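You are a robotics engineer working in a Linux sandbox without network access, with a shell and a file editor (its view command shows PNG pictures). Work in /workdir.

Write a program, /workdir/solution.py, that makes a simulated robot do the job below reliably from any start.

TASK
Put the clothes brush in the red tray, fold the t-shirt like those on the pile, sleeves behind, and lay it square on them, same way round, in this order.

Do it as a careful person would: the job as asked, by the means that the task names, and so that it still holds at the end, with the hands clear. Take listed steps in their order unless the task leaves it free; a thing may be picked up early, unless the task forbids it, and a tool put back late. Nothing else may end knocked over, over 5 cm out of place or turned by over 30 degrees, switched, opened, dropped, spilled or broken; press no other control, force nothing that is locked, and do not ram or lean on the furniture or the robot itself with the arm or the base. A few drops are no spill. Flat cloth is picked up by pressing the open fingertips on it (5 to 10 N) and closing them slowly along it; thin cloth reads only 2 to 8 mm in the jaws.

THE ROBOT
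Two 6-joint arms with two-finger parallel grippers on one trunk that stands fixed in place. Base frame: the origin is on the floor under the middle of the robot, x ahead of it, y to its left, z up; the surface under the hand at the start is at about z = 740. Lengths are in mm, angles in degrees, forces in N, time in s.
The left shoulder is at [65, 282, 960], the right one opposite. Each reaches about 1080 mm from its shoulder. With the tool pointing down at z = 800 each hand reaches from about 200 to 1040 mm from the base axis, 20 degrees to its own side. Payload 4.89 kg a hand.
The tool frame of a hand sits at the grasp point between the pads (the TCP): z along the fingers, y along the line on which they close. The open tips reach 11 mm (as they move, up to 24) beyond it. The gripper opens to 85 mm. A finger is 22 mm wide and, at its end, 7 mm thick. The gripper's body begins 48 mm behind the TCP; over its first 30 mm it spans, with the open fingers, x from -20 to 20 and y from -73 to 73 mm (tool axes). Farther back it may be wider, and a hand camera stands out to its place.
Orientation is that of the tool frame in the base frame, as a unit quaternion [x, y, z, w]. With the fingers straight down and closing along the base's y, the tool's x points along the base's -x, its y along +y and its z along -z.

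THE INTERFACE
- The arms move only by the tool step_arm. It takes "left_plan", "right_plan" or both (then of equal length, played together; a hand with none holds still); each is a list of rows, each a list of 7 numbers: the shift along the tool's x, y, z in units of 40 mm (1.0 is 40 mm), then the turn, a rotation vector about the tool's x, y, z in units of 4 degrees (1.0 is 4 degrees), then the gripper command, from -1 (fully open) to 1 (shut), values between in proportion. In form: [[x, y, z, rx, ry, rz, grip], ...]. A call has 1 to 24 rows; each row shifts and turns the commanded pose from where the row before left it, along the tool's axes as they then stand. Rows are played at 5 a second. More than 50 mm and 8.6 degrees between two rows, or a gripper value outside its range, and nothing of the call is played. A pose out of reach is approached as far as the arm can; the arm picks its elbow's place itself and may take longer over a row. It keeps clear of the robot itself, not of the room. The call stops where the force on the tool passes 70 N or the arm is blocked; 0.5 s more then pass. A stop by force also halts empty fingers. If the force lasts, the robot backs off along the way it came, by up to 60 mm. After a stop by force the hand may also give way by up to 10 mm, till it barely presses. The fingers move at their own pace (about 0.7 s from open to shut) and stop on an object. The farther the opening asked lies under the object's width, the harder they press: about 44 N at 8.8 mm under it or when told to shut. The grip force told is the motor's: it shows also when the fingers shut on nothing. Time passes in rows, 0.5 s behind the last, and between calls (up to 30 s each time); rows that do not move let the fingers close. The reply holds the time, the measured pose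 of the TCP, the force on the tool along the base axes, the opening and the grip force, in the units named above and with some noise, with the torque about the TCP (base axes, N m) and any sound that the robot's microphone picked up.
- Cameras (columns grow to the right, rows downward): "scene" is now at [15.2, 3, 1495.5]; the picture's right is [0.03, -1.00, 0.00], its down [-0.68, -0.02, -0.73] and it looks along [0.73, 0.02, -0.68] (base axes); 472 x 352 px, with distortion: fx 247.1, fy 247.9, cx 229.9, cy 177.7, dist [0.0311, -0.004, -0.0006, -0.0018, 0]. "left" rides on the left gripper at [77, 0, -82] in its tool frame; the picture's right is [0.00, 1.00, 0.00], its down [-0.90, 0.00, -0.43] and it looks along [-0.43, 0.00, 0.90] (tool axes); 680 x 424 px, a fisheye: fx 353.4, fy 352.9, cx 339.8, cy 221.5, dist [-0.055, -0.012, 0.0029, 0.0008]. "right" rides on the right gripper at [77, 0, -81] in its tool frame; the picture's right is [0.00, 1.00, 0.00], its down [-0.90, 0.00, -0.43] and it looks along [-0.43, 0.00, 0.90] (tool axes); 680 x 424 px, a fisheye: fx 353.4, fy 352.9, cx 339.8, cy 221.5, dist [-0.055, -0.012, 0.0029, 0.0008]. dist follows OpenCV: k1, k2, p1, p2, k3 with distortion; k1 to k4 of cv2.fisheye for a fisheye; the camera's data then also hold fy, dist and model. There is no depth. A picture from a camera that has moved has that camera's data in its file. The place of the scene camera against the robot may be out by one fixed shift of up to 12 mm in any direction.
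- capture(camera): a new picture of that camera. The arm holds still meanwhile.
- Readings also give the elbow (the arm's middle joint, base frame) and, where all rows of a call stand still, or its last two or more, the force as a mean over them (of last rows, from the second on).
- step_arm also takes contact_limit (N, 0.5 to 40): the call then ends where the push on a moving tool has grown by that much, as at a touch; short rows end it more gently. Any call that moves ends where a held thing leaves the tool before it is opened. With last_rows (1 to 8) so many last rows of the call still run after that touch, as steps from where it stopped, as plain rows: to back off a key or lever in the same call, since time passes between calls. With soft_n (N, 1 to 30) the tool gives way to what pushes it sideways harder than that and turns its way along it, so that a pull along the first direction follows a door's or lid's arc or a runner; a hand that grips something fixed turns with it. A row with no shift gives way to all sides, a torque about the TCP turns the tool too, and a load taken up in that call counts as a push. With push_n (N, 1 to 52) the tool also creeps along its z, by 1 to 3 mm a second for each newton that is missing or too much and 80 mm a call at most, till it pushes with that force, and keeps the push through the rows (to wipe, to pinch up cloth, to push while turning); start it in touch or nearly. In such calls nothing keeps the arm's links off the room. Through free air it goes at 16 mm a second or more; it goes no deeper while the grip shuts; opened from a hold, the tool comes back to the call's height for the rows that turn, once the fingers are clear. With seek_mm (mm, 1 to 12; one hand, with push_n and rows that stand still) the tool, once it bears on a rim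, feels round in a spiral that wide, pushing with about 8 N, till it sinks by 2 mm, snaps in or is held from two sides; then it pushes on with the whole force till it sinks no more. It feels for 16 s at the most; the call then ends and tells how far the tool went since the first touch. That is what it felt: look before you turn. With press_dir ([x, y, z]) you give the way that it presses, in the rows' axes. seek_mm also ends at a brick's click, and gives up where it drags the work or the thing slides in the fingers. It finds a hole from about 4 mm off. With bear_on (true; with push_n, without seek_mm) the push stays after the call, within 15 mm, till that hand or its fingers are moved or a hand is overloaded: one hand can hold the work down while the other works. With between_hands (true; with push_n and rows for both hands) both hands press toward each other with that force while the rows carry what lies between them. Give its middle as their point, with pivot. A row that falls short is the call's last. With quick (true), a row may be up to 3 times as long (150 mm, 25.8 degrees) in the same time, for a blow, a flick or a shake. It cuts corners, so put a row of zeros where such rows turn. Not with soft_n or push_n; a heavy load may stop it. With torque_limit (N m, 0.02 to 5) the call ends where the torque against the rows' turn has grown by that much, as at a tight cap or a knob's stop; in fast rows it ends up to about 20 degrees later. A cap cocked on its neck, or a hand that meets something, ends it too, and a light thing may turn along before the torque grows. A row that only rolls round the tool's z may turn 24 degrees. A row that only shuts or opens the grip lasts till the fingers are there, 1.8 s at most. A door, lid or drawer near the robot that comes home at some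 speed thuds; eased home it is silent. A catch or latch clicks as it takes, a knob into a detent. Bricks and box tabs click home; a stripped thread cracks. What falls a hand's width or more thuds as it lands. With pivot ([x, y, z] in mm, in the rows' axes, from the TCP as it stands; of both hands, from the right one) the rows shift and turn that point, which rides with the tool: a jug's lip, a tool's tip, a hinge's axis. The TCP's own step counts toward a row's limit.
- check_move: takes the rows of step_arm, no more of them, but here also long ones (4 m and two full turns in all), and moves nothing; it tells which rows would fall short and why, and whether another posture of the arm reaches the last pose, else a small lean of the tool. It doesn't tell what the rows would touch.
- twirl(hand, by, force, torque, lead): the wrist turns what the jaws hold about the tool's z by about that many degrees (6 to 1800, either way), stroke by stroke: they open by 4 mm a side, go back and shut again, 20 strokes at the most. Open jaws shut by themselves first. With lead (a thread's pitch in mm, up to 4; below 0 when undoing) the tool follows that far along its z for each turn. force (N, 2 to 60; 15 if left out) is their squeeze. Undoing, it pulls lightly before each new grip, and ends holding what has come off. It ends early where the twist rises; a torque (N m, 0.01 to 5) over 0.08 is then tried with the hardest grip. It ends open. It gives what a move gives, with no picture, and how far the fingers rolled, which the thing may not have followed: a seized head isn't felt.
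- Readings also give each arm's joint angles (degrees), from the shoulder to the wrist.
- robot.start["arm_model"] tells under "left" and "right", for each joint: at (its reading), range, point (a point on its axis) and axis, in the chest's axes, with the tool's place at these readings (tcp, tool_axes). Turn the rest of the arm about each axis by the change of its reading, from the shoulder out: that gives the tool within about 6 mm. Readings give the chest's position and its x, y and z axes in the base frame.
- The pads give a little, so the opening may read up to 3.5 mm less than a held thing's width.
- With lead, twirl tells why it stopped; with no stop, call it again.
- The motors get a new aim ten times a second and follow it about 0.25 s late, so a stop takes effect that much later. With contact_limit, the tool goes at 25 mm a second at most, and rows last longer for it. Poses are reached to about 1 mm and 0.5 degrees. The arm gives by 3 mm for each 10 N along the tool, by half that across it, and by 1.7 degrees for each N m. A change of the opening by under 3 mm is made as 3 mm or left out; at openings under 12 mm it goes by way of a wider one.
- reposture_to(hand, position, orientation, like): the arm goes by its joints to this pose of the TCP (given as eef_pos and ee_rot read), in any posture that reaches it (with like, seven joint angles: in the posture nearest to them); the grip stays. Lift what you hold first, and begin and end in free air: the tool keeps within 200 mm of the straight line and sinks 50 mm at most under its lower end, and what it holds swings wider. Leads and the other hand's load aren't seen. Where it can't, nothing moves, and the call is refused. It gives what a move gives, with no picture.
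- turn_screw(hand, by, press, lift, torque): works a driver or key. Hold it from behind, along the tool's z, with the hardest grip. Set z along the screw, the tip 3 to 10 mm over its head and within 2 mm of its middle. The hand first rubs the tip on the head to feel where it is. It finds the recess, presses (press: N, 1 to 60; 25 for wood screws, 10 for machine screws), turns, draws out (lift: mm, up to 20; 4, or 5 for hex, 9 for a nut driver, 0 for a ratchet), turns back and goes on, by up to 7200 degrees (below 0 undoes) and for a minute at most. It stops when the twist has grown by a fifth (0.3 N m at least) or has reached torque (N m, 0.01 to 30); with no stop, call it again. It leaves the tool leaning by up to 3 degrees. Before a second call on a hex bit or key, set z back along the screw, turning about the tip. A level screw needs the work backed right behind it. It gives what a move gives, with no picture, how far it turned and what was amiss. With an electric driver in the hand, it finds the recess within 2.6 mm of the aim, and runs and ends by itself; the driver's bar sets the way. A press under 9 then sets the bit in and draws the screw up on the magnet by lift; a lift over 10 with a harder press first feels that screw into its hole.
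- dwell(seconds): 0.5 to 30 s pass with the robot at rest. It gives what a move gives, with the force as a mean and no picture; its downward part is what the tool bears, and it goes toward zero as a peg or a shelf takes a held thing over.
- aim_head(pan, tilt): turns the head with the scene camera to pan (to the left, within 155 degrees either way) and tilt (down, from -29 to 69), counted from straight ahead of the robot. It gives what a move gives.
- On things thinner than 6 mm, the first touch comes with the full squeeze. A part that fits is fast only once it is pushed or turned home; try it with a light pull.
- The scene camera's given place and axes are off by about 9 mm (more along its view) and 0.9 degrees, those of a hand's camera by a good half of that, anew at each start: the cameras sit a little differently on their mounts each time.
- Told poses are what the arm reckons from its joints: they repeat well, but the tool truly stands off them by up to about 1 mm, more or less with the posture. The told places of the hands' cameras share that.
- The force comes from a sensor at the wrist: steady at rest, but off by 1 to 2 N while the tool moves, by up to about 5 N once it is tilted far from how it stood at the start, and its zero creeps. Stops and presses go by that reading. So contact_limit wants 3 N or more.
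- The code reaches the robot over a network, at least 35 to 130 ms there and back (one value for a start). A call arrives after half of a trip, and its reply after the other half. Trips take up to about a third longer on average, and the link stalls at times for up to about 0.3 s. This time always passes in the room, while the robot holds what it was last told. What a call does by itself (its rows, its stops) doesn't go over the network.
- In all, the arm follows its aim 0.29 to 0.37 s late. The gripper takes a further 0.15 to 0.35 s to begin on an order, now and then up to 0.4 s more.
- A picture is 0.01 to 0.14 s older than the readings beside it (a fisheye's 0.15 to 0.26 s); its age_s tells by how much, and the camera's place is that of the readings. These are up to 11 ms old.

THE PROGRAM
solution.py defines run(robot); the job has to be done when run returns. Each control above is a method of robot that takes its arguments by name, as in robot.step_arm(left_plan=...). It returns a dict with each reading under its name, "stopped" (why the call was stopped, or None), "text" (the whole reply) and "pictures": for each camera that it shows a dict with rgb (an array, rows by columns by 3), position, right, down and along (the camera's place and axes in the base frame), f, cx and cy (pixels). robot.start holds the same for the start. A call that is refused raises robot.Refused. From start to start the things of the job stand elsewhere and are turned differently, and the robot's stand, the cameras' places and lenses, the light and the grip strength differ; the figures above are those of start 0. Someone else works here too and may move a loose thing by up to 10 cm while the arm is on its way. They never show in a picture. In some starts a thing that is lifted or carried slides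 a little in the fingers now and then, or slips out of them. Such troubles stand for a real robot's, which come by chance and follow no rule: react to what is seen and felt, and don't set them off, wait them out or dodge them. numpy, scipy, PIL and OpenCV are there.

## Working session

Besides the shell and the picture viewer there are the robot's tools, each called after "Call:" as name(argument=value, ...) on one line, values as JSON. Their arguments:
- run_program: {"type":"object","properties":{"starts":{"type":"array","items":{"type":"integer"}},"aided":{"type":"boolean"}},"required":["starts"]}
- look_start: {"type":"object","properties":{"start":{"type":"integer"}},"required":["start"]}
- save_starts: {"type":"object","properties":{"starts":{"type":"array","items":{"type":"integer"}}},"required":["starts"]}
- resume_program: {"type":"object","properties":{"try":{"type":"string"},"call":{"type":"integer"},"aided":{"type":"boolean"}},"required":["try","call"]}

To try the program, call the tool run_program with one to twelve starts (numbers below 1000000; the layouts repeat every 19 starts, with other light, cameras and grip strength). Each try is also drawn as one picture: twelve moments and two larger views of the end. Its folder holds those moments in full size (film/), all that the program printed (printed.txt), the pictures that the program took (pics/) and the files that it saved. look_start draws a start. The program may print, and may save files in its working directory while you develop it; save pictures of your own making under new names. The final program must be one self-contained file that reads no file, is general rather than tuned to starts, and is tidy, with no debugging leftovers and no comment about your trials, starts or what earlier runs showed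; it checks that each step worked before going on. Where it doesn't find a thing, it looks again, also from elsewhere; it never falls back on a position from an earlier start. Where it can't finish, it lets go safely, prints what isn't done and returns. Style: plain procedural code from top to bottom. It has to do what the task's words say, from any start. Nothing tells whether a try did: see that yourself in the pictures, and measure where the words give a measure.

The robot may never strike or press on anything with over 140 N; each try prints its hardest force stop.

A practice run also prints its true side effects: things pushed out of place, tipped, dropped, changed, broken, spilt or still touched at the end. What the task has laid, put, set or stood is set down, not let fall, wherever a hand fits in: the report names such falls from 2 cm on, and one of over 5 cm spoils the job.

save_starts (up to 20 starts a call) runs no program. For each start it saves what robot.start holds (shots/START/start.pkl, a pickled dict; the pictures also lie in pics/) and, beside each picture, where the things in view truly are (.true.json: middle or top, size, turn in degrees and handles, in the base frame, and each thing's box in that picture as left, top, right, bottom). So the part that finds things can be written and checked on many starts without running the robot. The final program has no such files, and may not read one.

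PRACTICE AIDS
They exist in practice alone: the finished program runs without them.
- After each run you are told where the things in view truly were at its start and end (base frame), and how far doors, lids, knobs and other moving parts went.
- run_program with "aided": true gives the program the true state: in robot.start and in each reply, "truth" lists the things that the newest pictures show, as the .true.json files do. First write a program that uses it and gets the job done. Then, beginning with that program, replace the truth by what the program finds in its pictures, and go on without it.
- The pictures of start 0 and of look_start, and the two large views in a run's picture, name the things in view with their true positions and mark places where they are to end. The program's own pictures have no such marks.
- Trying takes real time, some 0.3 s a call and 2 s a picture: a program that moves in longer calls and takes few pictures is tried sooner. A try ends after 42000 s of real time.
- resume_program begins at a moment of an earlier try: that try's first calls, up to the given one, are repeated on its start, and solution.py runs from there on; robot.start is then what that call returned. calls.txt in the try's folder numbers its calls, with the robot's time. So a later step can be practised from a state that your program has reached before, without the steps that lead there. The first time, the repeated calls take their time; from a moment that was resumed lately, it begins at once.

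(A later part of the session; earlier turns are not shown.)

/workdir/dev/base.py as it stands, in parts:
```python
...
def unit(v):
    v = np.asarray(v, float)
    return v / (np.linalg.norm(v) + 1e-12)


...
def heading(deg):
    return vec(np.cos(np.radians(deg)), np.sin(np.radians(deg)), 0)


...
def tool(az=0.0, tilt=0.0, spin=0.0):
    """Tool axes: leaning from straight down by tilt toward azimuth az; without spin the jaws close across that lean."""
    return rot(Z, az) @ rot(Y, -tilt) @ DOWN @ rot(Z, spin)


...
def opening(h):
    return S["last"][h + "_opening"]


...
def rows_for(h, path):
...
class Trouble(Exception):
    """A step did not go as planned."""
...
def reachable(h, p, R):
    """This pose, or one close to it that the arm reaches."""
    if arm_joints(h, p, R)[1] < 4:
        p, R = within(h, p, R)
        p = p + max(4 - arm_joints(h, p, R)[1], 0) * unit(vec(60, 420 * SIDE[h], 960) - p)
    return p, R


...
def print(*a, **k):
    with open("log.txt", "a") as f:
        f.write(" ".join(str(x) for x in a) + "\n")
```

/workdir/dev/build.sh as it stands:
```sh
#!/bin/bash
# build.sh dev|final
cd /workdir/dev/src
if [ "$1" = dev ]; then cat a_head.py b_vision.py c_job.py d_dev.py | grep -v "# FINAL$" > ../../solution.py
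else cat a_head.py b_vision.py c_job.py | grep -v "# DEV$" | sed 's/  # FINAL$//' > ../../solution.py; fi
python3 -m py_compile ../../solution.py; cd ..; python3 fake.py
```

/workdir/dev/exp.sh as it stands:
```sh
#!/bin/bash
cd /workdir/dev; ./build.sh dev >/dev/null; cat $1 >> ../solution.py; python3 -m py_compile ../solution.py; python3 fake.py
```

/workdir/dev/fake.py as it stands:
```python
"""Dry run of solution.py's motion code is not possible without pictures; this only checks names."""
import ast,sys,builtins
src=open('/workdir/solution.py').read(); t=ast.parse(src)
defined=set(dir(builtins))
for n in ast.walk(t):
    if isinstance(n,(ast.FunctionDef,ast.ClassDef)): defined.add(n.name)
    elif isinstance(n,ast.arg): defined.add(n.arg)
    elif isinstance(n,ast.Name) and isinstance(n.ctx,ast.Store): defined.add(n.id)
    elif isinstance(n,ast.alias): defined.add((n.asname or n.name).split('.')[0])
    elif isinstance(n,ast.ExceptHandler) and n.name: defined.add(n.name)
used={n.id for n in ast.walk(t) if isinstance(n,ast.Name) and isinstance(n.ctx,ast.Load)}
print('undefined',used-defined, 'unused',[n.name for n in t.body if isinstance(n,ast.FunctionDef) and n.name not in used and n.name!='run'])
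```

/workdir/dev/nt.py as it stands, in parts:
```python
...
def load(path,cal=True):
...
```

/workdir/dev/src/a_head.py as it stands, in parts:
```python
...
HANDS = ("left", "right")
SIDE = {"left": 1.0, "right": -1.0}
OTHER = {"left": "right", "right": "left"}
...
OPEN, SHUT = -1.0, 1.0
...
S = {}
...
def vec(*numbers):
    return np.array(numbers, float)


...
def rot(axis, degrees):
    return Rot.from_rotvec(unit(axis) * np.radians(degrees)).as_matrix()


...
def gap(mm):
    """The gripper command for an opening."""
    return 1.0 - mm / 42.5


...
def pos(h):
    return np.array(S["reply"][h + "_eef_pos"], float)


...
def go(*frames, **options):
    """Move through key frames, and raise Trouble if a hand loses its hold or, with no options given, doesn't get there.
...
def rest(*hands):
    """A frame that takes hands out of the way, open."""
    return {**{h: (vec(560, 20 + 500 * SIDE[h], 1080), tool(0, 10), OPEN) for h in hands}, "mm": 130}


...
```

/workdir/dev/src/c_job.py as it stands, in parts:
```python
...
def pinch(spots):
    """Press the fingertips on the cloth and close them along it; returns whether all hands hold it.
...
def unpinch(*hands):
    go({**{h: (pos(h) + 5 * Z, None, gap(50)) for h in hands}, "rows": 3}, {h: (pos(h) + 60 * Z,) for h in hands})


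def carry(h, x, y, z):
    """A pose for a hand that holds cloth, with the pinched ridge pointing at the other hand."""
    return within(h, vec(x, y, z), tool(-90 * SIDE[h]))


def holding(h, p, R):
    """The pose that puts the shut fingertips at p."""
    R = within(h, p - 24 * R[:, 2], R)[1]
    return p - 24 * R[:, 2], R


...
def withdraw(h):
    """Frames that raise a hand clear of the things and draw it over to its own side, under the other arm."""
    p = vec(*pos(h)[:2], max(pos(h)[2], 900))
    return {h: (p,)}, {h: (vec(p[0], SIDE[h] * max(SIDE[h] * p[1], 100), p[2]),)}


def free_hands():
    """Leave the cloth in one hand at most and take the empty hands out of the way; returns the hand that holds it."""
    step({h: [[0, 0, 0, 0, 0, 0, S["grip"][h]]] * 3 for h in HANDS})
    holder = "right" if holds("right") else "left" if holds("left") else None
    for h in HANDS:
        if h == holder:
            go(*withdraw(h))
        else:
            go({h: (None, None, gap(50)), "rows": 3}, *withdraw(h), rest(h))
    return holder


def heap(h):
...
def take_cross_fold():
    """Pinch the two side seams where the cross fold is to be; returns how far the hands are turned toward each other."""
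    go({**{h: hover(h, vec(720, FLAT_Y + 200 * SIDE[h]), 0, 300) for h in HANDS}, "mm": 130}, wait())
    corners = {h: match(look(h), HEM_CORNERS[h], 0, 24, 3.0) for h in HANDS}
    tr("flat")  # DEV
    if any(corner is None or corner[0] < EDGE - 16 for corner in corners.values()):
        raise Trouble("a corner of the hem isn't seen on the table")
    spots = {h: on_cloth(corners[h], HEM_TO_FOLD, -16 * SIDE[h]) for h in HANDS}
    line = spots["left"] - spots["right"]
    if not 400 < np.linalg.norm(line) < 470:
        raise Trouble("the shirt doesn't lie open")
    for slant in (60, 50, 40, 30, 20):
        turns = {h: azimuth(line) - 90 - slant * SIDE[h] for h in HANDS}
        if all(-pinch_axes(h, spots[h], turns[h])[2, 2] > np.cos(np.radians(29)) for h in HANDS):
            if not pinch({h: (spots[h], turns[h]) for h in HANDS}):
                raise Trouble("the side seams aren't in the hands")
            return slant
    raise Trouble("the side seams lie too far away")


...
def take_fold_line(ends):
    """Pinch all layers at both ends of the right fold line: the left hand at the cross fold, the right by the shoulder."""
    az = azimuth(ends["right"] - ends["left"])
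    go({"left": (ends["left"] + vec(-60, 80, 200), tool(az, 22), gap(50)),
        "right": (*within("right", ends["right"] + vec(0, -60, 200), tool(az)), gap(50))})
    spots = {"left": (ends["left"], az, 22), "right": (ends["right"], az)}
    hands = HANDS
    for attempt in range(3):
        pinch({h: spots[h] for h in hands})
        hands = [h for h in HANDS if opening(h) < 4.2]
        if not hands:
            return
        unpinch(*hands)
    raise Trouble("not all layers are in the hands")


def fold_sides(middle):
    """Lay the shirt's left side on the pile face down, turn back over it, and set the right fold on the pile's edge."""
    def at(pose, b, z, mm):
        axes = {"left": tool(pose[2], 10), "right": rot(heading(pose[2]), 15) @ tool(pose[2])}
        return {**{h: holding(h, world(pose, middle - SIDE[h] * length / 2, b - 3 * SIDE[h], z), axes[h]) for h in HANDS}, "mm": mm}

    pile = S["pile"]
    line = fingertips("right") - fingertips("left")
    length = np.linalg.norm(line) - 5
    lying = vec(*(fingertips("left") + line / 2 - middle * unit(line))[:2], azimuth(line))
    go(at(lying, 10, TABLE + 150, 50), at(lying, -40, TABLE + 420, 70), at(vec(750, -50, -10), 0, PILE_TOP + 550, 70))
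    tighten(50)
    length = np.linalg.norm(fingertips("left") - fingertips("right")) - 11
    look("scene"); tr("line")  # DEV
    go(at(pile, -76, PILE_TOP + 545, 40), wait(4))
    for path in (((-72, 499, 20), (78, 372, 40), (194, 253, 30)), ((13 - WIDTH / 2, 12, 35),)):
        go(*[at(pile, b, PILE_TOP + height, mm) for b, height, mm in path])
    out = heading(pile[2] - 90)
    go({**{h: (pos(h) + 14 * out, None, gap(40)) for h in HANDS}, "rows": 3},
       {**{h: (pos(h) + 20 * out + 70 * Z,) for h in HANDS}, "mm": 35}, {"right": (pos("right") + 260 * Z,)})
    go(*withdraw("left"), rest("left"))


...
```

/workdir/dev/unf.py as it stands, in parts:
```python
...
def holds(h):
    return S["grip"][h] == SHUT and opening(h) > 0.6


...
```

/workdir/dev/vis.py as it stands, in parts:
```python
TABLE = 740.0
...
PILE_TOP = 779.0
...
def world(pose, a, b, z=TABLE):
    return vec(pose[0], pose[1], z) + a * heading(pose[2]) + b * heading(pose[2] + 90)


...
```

View /workdir/runs/045_start213/film.png

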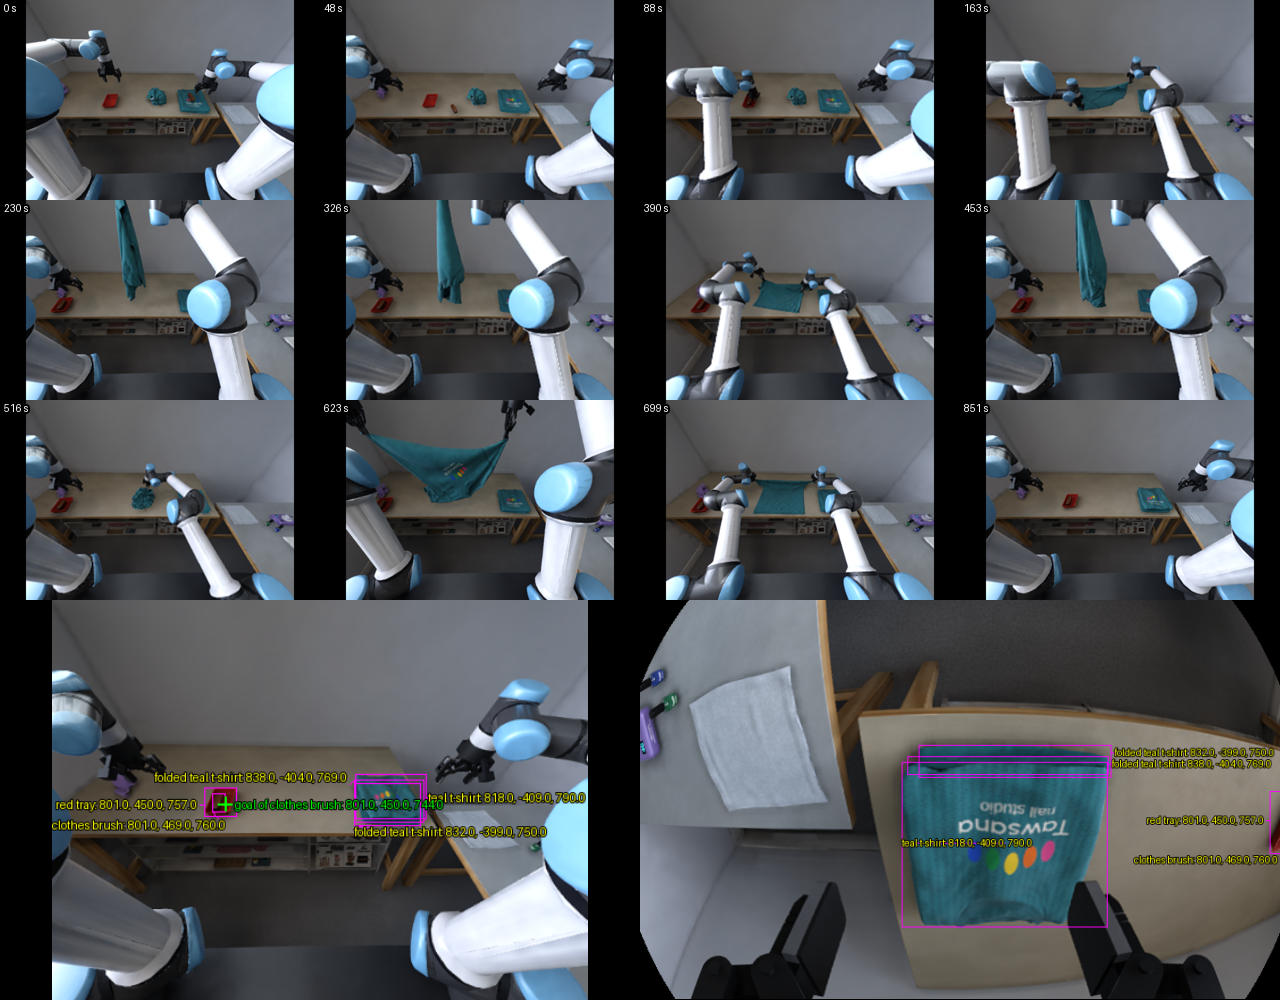

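```bash
cd /workdir/dev; python3 - <<'EOF'
p='/workdir/dev/src/c_job.py'; s=open(p).read()
def rep(a,b):
    global s
    assert s.count(a)==1,a
    s=s.replace(a,b)
rep('''    """Frames that raise a hand clear of the things and draw it over to its own side, under the other arm."""
    p = vec(*pos(h)[:2], max(pos(h)[2], 900))
    return {h: (p,)}, {h: (vec(p[0], SIDE[h] * max(SIDE[h] * p[1], 100), p[2]),)}
''','''    """Raise a hand clear of the things and draw it over to its own side; if it is held up, the other arm makes way."""
    for attempt in range(4):
        p = vec(*pos(h)[:2], max(pos(h)[2], 900))
        try:
            go({h: (p,), "mm": 50}, {h: (vec(p[0], SIDE[h] * max(SIDE[h] * p[1], 100), p[2]),)})
            return
        except Trouble:
            go({OTHER[h]: (pos(OTHER[h]) + vec(0, -70 * SIDE[h], 120),)})
    raise Trouble(f"the {h} hand can't be drawn back")
''')
rep('''    holder = "right" if holds("right") else "left" if holds("left") else None
    for h in HANDS:
        if h == holder:
            go(*withdraw(h))
        else:
            go({h: (None, None, gap(50)), "rows": 3}, *withdraw(h), rest(h))
    return holder
''','''    holder = "right" if holds("right") else "left"
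    for h in HANDS:
        if h != holder or not holds(h):
            go({h: (None, None, gap(50)), "rows": 3})
        withdraw(h)
        if not holds(h):
            go(rest(h))
    return holder if holds(holder) else None
''')
rep('''       {**{h: (pos(h) + 20 * out + 70 * Z,) for h in HANDS}, "mm": 35}, {"right": (pos("right") + 260 * Z,)})
    go(*withdraw("left"), rest("left"))
''','''       {"right": (pos("right") + 20 * out + 70 * Z,), "mm": 35}, {"right": (pos("right") + 120 * out + 260 * Z,)})
    go({"left": (pos("left") + 6 * out + 70 * Z,), "mm": 35})
    withdraw("left")
    go(rest("left"))
''')
rep('''def carry(h, x, y, z):
''','''def pinch_both(spots, least):
    """Pinch till both hands hold cloth at least this thick; a hand that doesn't tries again nearer to the other."""
    inward = unit(spots["right"][0] - spots["left"][0])
    hands = HANDS
    for shift in (0, 8, 16):
        pinch({h: (spots[h][0] + shift * SIDE[h] * inward, *spots[h][1:]) for h in hands})
        hands = [h for h in HANDS if opening(h) < least]
        if not hands:
            return
        unpinch(*hands)
    raise Trouble("not all layers are in the hands")


def carry(h, x, y, z):
''')
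rep('''            if not pinch({h: (spots[h], turns[h]) for h in HANDS}):
                raise Trouble("the side seams aren't in the hands")
''','''            pinch_both({h: (spots[h], turns[h]) for h in HANDS}, 1.2)
''')
rep('''    spots = {"left": (ends["left"], az, 22), "right": (ends["right"], az)}
    hands = HANDS
    for attempt in range(3):
        pinch({h: spots[h] for h in hands})
        hands = [h for h in HANDS if opening(h) < 4.2]
        if not hands:
            return
        unpinch(*hands)
    raise Trouble("not all layers are in the hands")
''','''    pinch_both({"left": (ends["left"], az, 22), "right": (ends["right"], az)}, 4.2)
''')
open(p,'w').write(s)
EOF
echo "seam pinch openings:"; for f in ../runs/03*/log.txt; do grep -A8 "STEP cross fold" $f | grep "pinched" | sed 's/.* o \([0-9.]*\) |.* o \([0-9.]*\).*/\1\/\2/'; done | tr '\n' ' '
cat > x7.py <<'EOF'


def margin(pile, lean_right, length=272, middle=-13):
    def at(pose, b, z):
        axes = {"left": tool(pose[2], 10), "right": rot(heading(pose[2]), lean_right) @ tool(pose[2])}
        return {h: reachable(h, *holding(h, world(pose, middle - SIDE[h] * length / 2, b - 3 * SIDE[h], z), axes[h])) for h in HANDS}
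    keys = [at(vec(750, -50, -10), 0, PILE_TOP + 550)] + [at(pile, b, PILE_TOP + z) for b, z in ((-76, 545), (-72, 499), (78, 372), (194, 253), (30, 130), (-50, 70), (-129, 12), (-143, 12))]
    last = keys[-1]
    keys += [{"left": reachable("left", last["left"][0] + 15 * k * Z, last["left"][1]), "right": last["right"]} for k in range(1, 11)]
    try:
        text = S["robot"].check_move(**{h + "_plan": rows_for(h, [(*k[h], OPEN) for k in keys]) for h in HANDS})["text"]
    except S["robot"].Refused as e:
        text = f"refused {e}"
    log("MARGIN", pile, lean_right, text.replace("\n", " | ")[:420])


def run(robot):
    S.update(robot=robot, reply=robot.start, grip={h: SHUT for h in HANDS}, mount={}, pile=vec(733, -271, 16.5))
    out = heading(S["pile"][2] - 90)
    try:
        go({**{h: (pos(h) + 14 * out, None, gap(40)) for h in HANDS}, "rows": 3},
           {**{h: (pos(h) + 20 * out + 70 * Z,) for h in HANDS}, "mm": 35}, {"right": (pos("right") + 260 * Z,)})
    except Trouble as t:
        print("trouble", t)
    say("blocked")
    try:
        print("holder", free_hands())
    except Trouble as t:
        print("trouble", t)
    say("freed")
    for lean in (15, 24):
        for pile in ((733, -271, 16.5), (732, -284, 16.2), (740, -295, 19), (720, -295, 19), (726, -294, 13), (735, -310, 16), (739, -285, 9), (735, -310, 5), (730, -220, -18), (730, -260, -18)):
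            margin(vec(*pile), lean)
EOF
./exp.sh x7.py
```

```text
seam pinch openings:
5.5/6.8 3.5/3.5 3.7/1.9 4.0/3.6 5.2/2.3 4.3/2.7 4.1/2.4 5.1/3.1 3.6/3.1 4.0/2.0 4.4/3.2 5.2/5.7 3.1/2.7 3.1/2.4 3.6/2.7 2.7/2.7 4.1/3.7 5.3/2.9 3.6/6.4 2.9/2.0 4.8/2.0 3.5/2.0 3.6/1.9 4.0/5.8 4.7/3.6 3.2/0.9 4.9/4.3 3.5/5.5 7.3/5.9 3.6/2.4 7.2/3.3 undefined set() unused []
```

Call:
resume_program(try="045_start214", call=127, aided=true)

```text
start 214: the program ran to its end; ended at 258 s after 25 calls; force stops 0; side effects: tee caddy was pushed out of place; tee pile was pushed out of place; picture: runs/047_start214/film.png
truly, at the start (base frame, mm): clothes brush middle [922.0, -325.0, 795.0], turned -57.0 degrees; tee caddy top [836.0, 445.0, 744.0], turned -97.0 degrees; teal t-shirt middle [847.0, -29.0, 784.0], its own corners (two of the hem, then the upper outer ends) [[855.0, -122.0, 743.0], [829.0, -18.0, 742.0], [972.0, -109.0, 752.0], [788.0, -97.0, 741.0]], the middle of its top edge [879.0, 81.0, 744.0], 12% lying open
truly, at the end (base frame, mm): clothes brush middle [739.0, 902.0, 760.0], turned -84.0 degrees; tee caddy top [739.0, 881.0, 744.0], turned -80.0 degrees; teal t-shirt middle [724.0, -287.0, 791.0], its own corners (two of the hem, then the upper outer ends) [[857.0, -244.0, 781.0], [872.0, -311.0, 781.0], [768.0, -242.0, 799.0], [766.0, -297.0, 780.0]], the middle of its top edge [895.0, -219.0, 781.0], 30% lying open; folded teal t-shirt middle [739.0, -273.0, 769.0], turned -73.0 degrees; folded teal t-shirt middle [732.0, -270.0, 750.0], turned -75.0 degrees; face cloth middle [638.0, -803.0, 743.0], its own corners [[740.0, -681.0, 744.0], [523.0, -698.0, 743.0], [539.0, -917.0, 743.0], [756.0, -900.0, 743.0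]], 100% lying open
trouble a hand fell short
trouble a hand fell short
```

```bash
cd /workdir/dev; ./build.sh final; R=$(ls ../runs | tail -1); cut -c1-480 ../runs/$R/log.txt
```

```text
undefined set() unused []
   rows 8 quick True clock 250.7 miss 193 
>> trouble a hand fell short
[blocked] clock 250.7 | l [612.0, -452.8, 861.7] F [-0.3, 0.0, 0.4] o 39.5 | r [894.8, -384.7, 885.0] F [0.2, -0.3, -0.9] o 40.5 
   rows 3 quick False clock 253.6 miss 0 
   rows 7 quick True clock 254.5 miss 554 
   rows 2 quick True clock 255.9 miss 58 
>> trouble a hand fell short
[freed] clock 255.9 | l [611.9, -453.0, 865.1] F [-0.2, -0.5, 0.0] o 49.6 | r [894.9, -425.4, 955.0] F [0.1, -0.4, -0.7] o 40.5 
MARGIN [ 733.  -271.    16.5] 15 left hand would fall short: row 1, 13, 14, 15, 16, 17, 18, 19 (row 1: the arm would meet the other arm; short by 639.0 mm and 37.0 degrees; no clear posture reaches the last pose from here; it does with the tool turned by [-26.0, -13.0, -9.0] degrees about the base axes)
MARGIN [ 732.  -284.    16.2] 15 left hand would fall short: row 1, 14, 15, 16, 17, 18, 19 (row 1: the arm would meet the other arm; short by 639.0 mm and 37.0 degrees; no clear posture reaches the last pose from here)
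MARGIN [ 740. -295.   19.] 15 left hand would fall short: row 1, 6, 16, 17, 18, 19 (row 1: the arm would meet the other arm; short by 639.0 mm and 37.0 degrees; no clear posture reaches the last pose from here) | right hand would fall short: row 6 (row 6: the arm would meet the other arm; short by 78.0 mm and 0.0 degrees; no clear posture reaches the last pose from here; it does with the tool turned by [5.0, -14.0, -4.0] degrees about the base ax
MARGIN [ 720. -295.   19.] 15 left hand would fall short: row 1, 17, 18, 19 (row 1: the arm would meet the other arm; short by 639.0 mm and 37.0 degrees; no clear posture reaches the last pose from here) | right hand would fall short: row 4 (row 4: the arm would meet the other arm; short by 7.0 mm and 1.0 degrees; no clear posture reaches the last pose from here; it does with the tool turned by [-14.0, -5.0, 0.0] degrees about the base axes)
MARGIN [ 726. -294.   13.] 15 left hand would fall short: row 1, 14, 15, 16, 17, 18, 19 (row 1: the arm would meet the other arm; short by 639.0 mm and 37.0 degrees; no clear posture reaches the last pose from here; it does with the tool turned by [-26.0, -11.0, -10.0] degrees about the base axes)
MARGIN [ 735. -310.   16.] 15 left hand would fall short: row 1, 17, 18, 19 (row 1: the arm would meet the other arm; short by 639.0 mm and 37.0 degrees; no clear posture reaches the last pose from here) | right hand would fall short: row 6 (row 6: the arm would meet the other arm; short by 45.0 mm and 0.0 degrees; no clear posture reaches the last pose from here; it does with the tool turned by [-14.0, -4.0, 0.0] degrees about the base axes)
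MARGIN [ 739. -285.    9.] 15 left hand would fall short: row 1, 13, 14, 15, 16, 17, 18, 19 (row 1: the arm would meet the other arm; short by 639.0 mm and 37.0 degrees; no clear posture reaches the last pose from here; it does with the tool turned by [-27.0, -8.0, -11.0] degrees about the base axes)
MARGIN [ 735. -310.    5.] 15 left hand would fall short: row 1, 14, 15, 16, 17, 18, 19 (row 1: the arm would meet the other arm; short by 639.0 mm and 37.0 degrees; no clear posture reaches the last pose from here; it does with the tool turned by [-27.0, -7.0, -12.0] degrees about the base axes)
MARGIN [ 730. -220.  -18.] 15 left hand would fall short: row 1 (row 1: the arm would meet the other arm; short by 639.0 mm and 37.0 degrees; no clear posture reaches the last pose from here; it does with the tool turned by [-14.0, 5.0, -3.0] degrees about the base axes)
MARGIN [ 730. -260.  -18.] 15 left hand would fall short: row 1, 19 (row 1: the arm would meet the other arm; short by 639.0 mm and 37.0 degrees; no clear posture reaches the last pose from here; it does with the tool turned by [-28.0, 9.0, -5.0] degrees about the base axes)
MARGIN [ 733.  -271.    16.5] 24 left hand would fall short: row 1, 11, 12, 13, 14, 15, 16, 17, 18, 19 (row 1: the arm would meet the other arm; short by 639.0 mm and 37.0 degrees; no clear posture reaches the last pose from here; it does with the tool turned by [-26.0, -13.0, -9.0] degrees about the base axes) | right hand would fall short: row 6, 7 (row 6: the arm would meet the other arm; short by 35.0 mm and 0.0 degrees; no clear posture reaches
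MARGIN [ 732.  -284.    16.2] 24 left hand would fall short: row 1, 6, 12, 13, 14, 15, 16, 17, 18, 19 (row 1: the arm would meet the other arm; short by 639.0 mm and 37.0 degrees; no clear posture reaches the last pose from here) | right hand would fall short: row 6, 7 (row 6: the arm would meet the other arm; short by 51.0 mm and 0.0 degrees; no clear posture reaches the last pose from here; it does with the tool turned by [4.0, -13.0, -6.0] degree
MARGIN [ 740. -295.   19.] 24 left hand would fall short: row 1, 6, 15, 16, 17, 18, 19 (row 1: the arm would meet the other arm; short by 639.0 mm and 37.0 degrees; no clear posture reaches the last pose from here) | right hand would fall short: row 6 (row 6: the arm would meet the other arm; short by 94.0 mm and 0.0 degrees; no clear posture reaches the last pose from here; it does with the tool turned by [-7.0, -13.0, -4.0] degrees about the ba
MARGIN [ 720. -295.   19.] 24 left hand would fall short: row 1, 16, 17, 18, 19 (row 1: the arm would meet the other arm; short by 639.0 mm and 37.0 degrees; no clear posture reaches the last pose from here)
MARGIN [ 726. -294.   13.] 24 left hand would fall short: row 1, 13, 14, 15, 16, 17, 18, 19 (row 1: the arm would meet the other arm; short by 639.0 mm and 37.0 degrees; no clear posture reaches the last pose from here; it does with the tool turned by [-26.0, -11.0, -10.0] degrees about the base axes)
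MARGIN [ 735. -310.   16.] 24 left hand would fall short: row 1, 6, 16, 17, 18, 19 (row 1: the arm would meet the other arm; short by 639.0 mm and 37.0 degrees; no clear posture reaches the last pose from here) | right hand would fall short: row 6, 7, 8 (row 6: the arm would meet the other arm; short by 73.0 mm and 0.0 degrees; no clear posture reaches the last pose from here; it does with the tool turned by [4.0, -13.0, -6.0] degrees about the b
MARGIN [ 739. -285.    9.] 24 left hand would fall short: row 1, 12, 13, 14, 15, 16, 17, 18, 19 (row 1: the arm would meet the other arm; short by 639.0 mm and 37.0 degrees; no clear posture reaches the last pose from here; it does with the tool turned by [-27.0, -8.0, -11.0] degrees about the base axes)
MARGIN [ 735. -310.    5.] 24 left hand would fall short: row 1, 13, 14, 15, 16, 17, 18, 19 (row 1: the arm would meet the other arm; short by 639.0 mm and 37.0 degrees; no clear posture reaches the last pose from here; it does with the tool turned by [-27.0, -7.0, -12.0] degrees about the base axes)
MARGIN [ 730. -220.  -18.] 24 left hand would fall short: row 1 (row 1: the arm would meet the other arm; short by 639.0 mm and 37.0 degrees; no clear posture reaches the last pose from here; it does with the tool turned by [-14.0, 5.0, -3.0] degrees about the base axes)
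MARGIN [ 730. -260.  -18.] 24 left hand would fall short: row 1 (row 1: the arm would meet the other arm; short by 639.0 mm and 37.0 degrees; no clear posture reaches the last pose from here; it does with the tool turned by [-28.0, 9.0, -5.0] degrees about the base axes)
```

```bash
cd /workdir/dev; ls ../shots | head -3; cat > links.py <<'EOF'
import pickle
exec(open('/workdir/dev/nt.py').read())
M=pickle.load(open(sorted(glob.glob('/workdir/shots/*/start.pkl'))[0],'rb'))['arm_model']
if __name__=='__main__':
    for h in HANDS: builtins.print(h,M[h])
EOF
python3 links.py
```

```text
0
1
10
left {'at': [-2.24, 18.27, 0.0, 89.49, 107.74, 89.99, -2.27], 'range': [[-170.0, 170.0], [-95.0, 112.0], [0.0, 0.0], [2.0, 164.0], [-66.0, 273.0], [-170.0, 170.0], [-175.0, 175.0]], 'point': [[60.0, 420.0, 0.0], [65.4, 282.1, 0.0], [65.4, 282.1, 0.0], [193.4, 418.2, 403.6], [566.4, 432.8, 284.0], [571.4, 305.9, 284.0], [671.3, 309.8, 183.9]], 'axis': [[0.0, 0.0, -1.0], [-0.0391, 0.9992, 0.0], [0.0, 0.0, 0.0], [-0.0391, 0.9992, 0.0], [0.0391, -0.9992, 0.0], [0.9992, 0.0391, -0.0004], [0.0004, 0.0002, 1.0]], 'slides': [False, False, False, False, False, False, False], 'tcp': [671.2, 309.8, 41.9], 'tool_axes': [[-1.0, 0.0005, 0.0004], [0.0005, 1.0, -0.0002], [-0.0004, -0.0002, -1.0]]}
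right {'at': [-2.38, 17.5, 0.0, 85.29, 102.73, 89.97, -2.4], 'range': [[-170.0, 170.0], [-95.0, 112.0], [0.0, 0.0], [2.0, 164.0], [-66.0, 273.0], [-170.0, 170.0], [-175.0, 175.0]], 'point': [[60.0, -420.0, 0.0], [65.7, -282.1, 0.0], [65.7, -282.1, 0.0], [188.0, -418.3, 405.3], [569.9, -434.2, 318.6], [575.2, -307.3, 318.6], [675.0, -311.4, 218.4]], 'axis': [[0.0, 0.0, 1.0], [0.0416, 0.9991, 0.0], [0.0, 0.0, 0.0], [0.0416, 0.9991, 0.0], [-0.0416, -0.9991, 0.0], [-0.9991, 0.0416, 0.0011], [-0.0011, 0.0005, -1.0]], 'slides': [False, False, False, False, False, False, False], 'tcp': [674.9, -311.4, 76.4], 'tool_axes': [[-1.0, -0.0003, 0.0011], [-0.0003, 1.0, 0.0005], [-0.0011, 0.0005, -1.0]]}
```

```bash
cd /workdir/dev; cat >> links.py <<'EOF'
def capsules0(h):
    m=M[h]; P=np.array(m['point'])+vec(0,0,960); inward=unit(P[1]-P[0]); T=np.array(m['tcp'])+vec(0,0,960); R=np.array(m['tool_axes']).T
    w3=P[6]-100*R[:,2]; f=unit(w3-P[5]); up=P[3]+131*inward
    return [(1,'upper',P[1],P[1]+(up-P[1])*400/425,50),(3,'elbow',P[3]+20*inward,P[3]+140*inward,55),(3,'fore',P[3],P[3]+(P[4]-P[3])*380/392,38),
            (4,'w1',P[4]-20*inward,P[4]+120*inward,40),(5,'w2',P[5]-10*f,P[5]+110*f,40),(5,'w3',w3-20*R[:,2],w3+60*R[:,2],40),
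            (6,'grip',P[6],T-70*R[:,2],42),(6,'cam',T+R@vec(40,0,-110),T+R@vec(80,0,-90),26)],T,R
C0={h:capsules0(h) for h in HANDS}
def fk(h,q):
    m=M[h]; P=np.array(m['point'])+vec(0,0,960); A=np.array(m['axis']); R=np.eye(3); t=np.zeros(3); fr=[]
    for i in range(7):
        if i!=2:
            Q=rot(A[i],q[i]-m['at'][i]); t=t+R@(P[i]-Q@P[i]); R=R@Q
        fr.append((R,t))
    caps,T,R0=C0[h]
    return R@T+t,R@R0,[(n,fr[i][0]@a+fr[i][1],fr[i][0]@b+fr[i][1],r) for i,n,a,b,r in caps]
last={h:np.array(M[h]['at']) for h in HANDS}
def ik(h,p,R):
    def e(q):
        a,B,_=fk(h,q); return np.append(a-p,300*Rot.from_matrix(B.T@R).as_rotvec())
    lo=np.array([-170,-95,-1,2,-66,-170,-175.]); hi=np.array([170,112,1,164,273,170,175.])
    q=optimize.least_squares(e,np.clip(last[h],lo+1e-3,hi-1e-3),bounds=(lo,hi),xtol=1e-5,ftol=1e-5).x; last[h]=q; return q
def clear_q(ql,qr):
    t=np.linspace(0,1,25)[:,None]; best=[]
    for n,a,b,r in fk('left',ql)[2]:
        for k,c,d,s in fk('right',qr)[2]:
            best.append((round(float(np.linalg.norm((a+(b-a)*t)[:,None]-(c+(d-c)*t)[None],axis=-1).min()-r-s)),n,k))
    return min(best)
def clear(f): return clear_q(ik('left',*f['left'][:2]),ik('right',*f['right'][:2]))
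EOF
cat > l1.py <<'EOF'
__name__='x'; exec(open('links.py').read()); P=builtins.print
P('end of lay',clear_q([51.3,76.1,0,30.4,141.9,96.4,68.7],[-9.4,58.7,0,48.9,101,76.6,-26.7]),fk('left',[51.3,76.1,0,30.4,141.9,96.4,68.7])[0])
P('blocked',clear_q([51.8,78.9,0,17.3,131.4,96.7,69],[-10.7,56.8,0,42.2,92.1,76.8,-27.9]))
def keys(pile,tl,tr_,lean,length,middle):
    def at(pose,b,z):
        axes={"left":tool(pose[2],tl),"right":rot(heading(pose[2]),lean)@tool(pose[2],tr_)}
        return {h:reachable(h,*holding(h,world(pose,middle-SIDE[h]*length/2,b-3*SIDE[h],z),axes[h])) for h in HANDS}
    return [at(vec(790,65,-4),10,TABLE+150),at(vec(750,-50,-10),0,PILE_TOP+550)]+[at(pile,b,PILE_TOP+z) for b,z in ((-76,545),(0,435),(78,372),(194,253),(130,205),(80,168),(30,130),(-10,100),(-50,70),(-90,41),(-129,12),(-143,12))]
for name,args in (('old',(10,0,15,244,-27)),('now',(10,0,15,272,-13)),('t10',(10,10,15,272,-13)),('t18',(10,18,15,272,-13)),('t18 short',(10,18,15,256,-13)),('t18 l8',(10,18,8,272,-13)),('t18 L18',(18,18,15,256,-13)),('t24 L18',(18,24,15,256,-13))):
    for pile in ((733,-271,16.5),(740,-295,19),(735,-310,5),(730,-220,-18)):
        c=[clear(f) for f in keys(vec(*pile),*args)]
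        P(name,pile,[x[0] for x in c],min(c))
EOF
time python3 l1.py
```

```text
end of lay (68, 'w3', 'elbow') [ 607.49975609 -434.57905793  812.59572879]
blocked (38, 'w3', 'elbow')
old (733, -271, 16.5) [103, 97, 79, 52, 36, 83, 60, 45, 33, 39, 55, 87, 104, 109] (33, 'w2', 'fore')
old (740, -295, 19) [103, 97, 71, 56, 50, 63, 40, 25, 29, 43, 75, 86, 152, 148] (25, 'w2', 'fore')
old (735, -310, 5) [103, 97, 77, 45, 46, 102, 84, 77, 68, 66, 88, 97, 109, 112] (45, 'cam', 'elbow')
old (730, -220, -18) [103, 97, 117, 117, 112, 112, 115, 115, 115, 115, 112, 109, 106, 105] (97, 'grip', 'cam')
now (733, -271, 16.5) [124, 116, 72, 59, 42, 63, 40, 32, 26, 31, 46, 57, 73, 82] (26, 'w2', 'fore')
now (740, -295, 19) [124, 116, 64, 53, 38, 48, 28, 18, 20, 34, 47, 54, 128, 123] (18, 'w2', 'fore')
now (735, -310, 5) [124, 116, 72, 33, 33, 87, 60, 50, 50, 57, 64, 69, 87, 90] (33, 'cam', 'elbow')
now (730, -220, -18) [124, 116, 115, 133, 134, 134, 142, 142, 142, 141, 138, 134, 132, 131] (115, 'cam', 'elbow')
t10 (733, -271, 16.5) [107, 94, 66, 45, 62, 84, 61, 44, 31, 37, 52, 84, 112, 118] (31, 'w2', 'fore')
t10 (740, -295, 19) [107, 94, 65, 54, 58, 64, 41, 25, 28, 42, 74, 97, 159, 157] (25, 'w2', 'fore')
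t10 (735, -310, 5) [107, 94, 61, 37, 69, 91, 87, 80, 65, 62, 84, 105, 114, 117] (37, 'cam', 'elbow')
t10 (730, -220, -18) [107, 94, 110, 118, 113, 123, 119, 114, 108, 104, 100, 96, 93, 92] (92, 'w2', 'w2')
t18 (733, -271, 16.5) [84, 76, 67, 63, 64, 52, 49, 47, 32, 37, 51, 83, 113, 125] (32, 'w2', 'fore')
t18 (740, -295, 19) [84, 76, 57, 56, 75, 49, 44, 28, 30, 43, 75, 107, 150, 150] (28, 'w2', 'fore')
t18 (735, -310, 5) [84, 76, 64, 71, 71, 58, 54, 51, 49, 53, 70, 88, 115, 123] (49, 'w3', 'w2')
t18 (730, -220, -18) [84, 76, 105, 86, 83, 95, 88, 83, 78, 73, 69, 65, 61, 59] (59, 'grip', 'w2')
t18 short (733, -271, 16.5) [73, 73, 70, 80, 51, 37, 34, 32, 32, 40, 58, 75, 106, 119] (32, 'w3', 'w2')
t18 short (740, -295, 19) [73, 73, 70, 63, 62, 34, 32, 32, 34, 54, 73, 100, 136, 136] (32, 'w2', 'fore')
t18 short (735, -310, 5) [73, 73, 67, 89, 63, 45, 40, 36, 34, 44, 57, 81, 104, 116] (34, 'w3', 'w2')
t18 short (730, -220, -18) [73, 73, 116, 79, 71, 84, 77, 72, 66, 61, 57, 52, 48, 47] (47, 'grip', 'w2')
t18 l8 (733, -271, 16.5) [68, 54, 64, 64, 58, 44, 43, 27, 12, 18, 33, 67, 102, 115] (12, 'w2', 'fore')
t18 l8 (740, -295, 19) [68, 54, 52, 51, 59, 43, 24, 9, 11, 25, 58, 94, 147, 146] (9, 'w2', 'fore')
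t18 l8 (735, -310, 5) [68, 54, 63, 73, 63, 49, 46, 44, 43, 41, 63, 80, 106, 114] (41, 'w2', 'fore')
t18 l8 (730, -220, -18) [68, 54, 109, 75, 72, 83, 77, 72, 67, 63, 59, 55, 52, 51] (51, 'w3', 'w2')
t18 L18 (733, -271, 16.5) [91, 68, 36, 51, 68, 60, 58, 44, 30, 21, 51, 85, 121, 134] (21, 'w2', 'fore')
t18 L18 (740, -295, 19) [91, 68, 32, 32, 64, 58, 39, 24, 19, 42, 66, 116, 143, 143] (19, 'w2', 'fore')
t18 L18 (735, -310, 5) [91, 68, 39, 61, 68, 65, 61, 59, 58, 54, 68, 91, 115, 128] (39, 'w2', 'elbow')
t18 L18 (730, -220, -18) [91, 68, 108, 81, 89, 102, 95, 90, 84, 80, 76, 72, 68, 67] (67, 'grip', 'w2')
t24 L18 (733, -271, 16.5) [69, 54, 37, 66, 40, 33, 30, 29, 29, 18, 46, 65, 91, 105] (18, 'w2', 'fore')
t24 L18 (740, -295, 19) [69, 54, 26, 50, 50, 30, 29, 25, 19, 39, 60, 87, 122, 122] (19, 'w2', 'fore')
t24 L18 (735, -310, 5) [69, 54, 40, 76, 42, 40, 35, 32, 30, 29, 41, 62, 85, 99] (29, 'grip', 'w2')
t24 L18 (730, -220, -18) [69, 54, 99, 58, 67, 80, 73, 68, 62, 57, 53, 48, 44, 42] (42, 'grip', 'w2')
real	1m3.730s
user	1m3.605s
sys	0m0.077s
```

```bash
cd /workdir/dev; ls; wc -l src/*; cat build.sh exp.sh
```

```text
base.py
build.sh
cam.py
duo.py
e1.py
e10.py
e11.py
e2.py
e3.py
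e4.py
e5.py
e6.py
e7.py
e8.py
e9.py
exp.sh
fake.py
final_037.py
final_040.py
final_045.py
fold.py
fold_016.py
fold_022.py
fold_old.py
gal.py
gal2.py
gal3.py
gal4.py
k1.py
k2.py
k3.py
kin.py
l1.py
laid.py
laid2.py
laid3.py
last.py
lg.sh
links.py
mk.sh
mock.py
nt.py
rec.py
rig.py
sheet.py
src
st1.py
stack.py
stack2.py
stack3.py
stacks.pkl
state
t1.py
t2.py
t3.py
t4.py
t5.py
t6.py
t7.py
t8.py
tools.py
turns.py
unf.py
unf_016.py
unf_022.py
unf_old.py
vis.py
x1.py
x2.py
x3.py
x4.py
x5.py
x6.py
x7.py
xr.py
zig.py
  290 src/a_head.py
  424 src/b_vision.py
  606 src/c_job.py
   40 src/d_dev.py
 1360 total
#!/bin/bash
# build.sh dev|final
cd /workdir/dev/src
if [ "$1" = dev ]; then cat a_head.py b_vision.py c_job.py d_dev.py | grep -v "# FINAL$" > ../../solution.py
else cat a_head.py b_vision.py c_job.py | grep -v "# DEV$" | sed 's/  # FINAL$//' > ../../solution.py; fi
python3 -m py_compile ../../solution.py; cd ..; python3 fake.py
#!/bin/bash
cd /workdir/dev; ./build.sh dev >/dev/null; cat $1 >> ../solution.py; python3 -m py_compile ../solution.py; python3 fake.py
```

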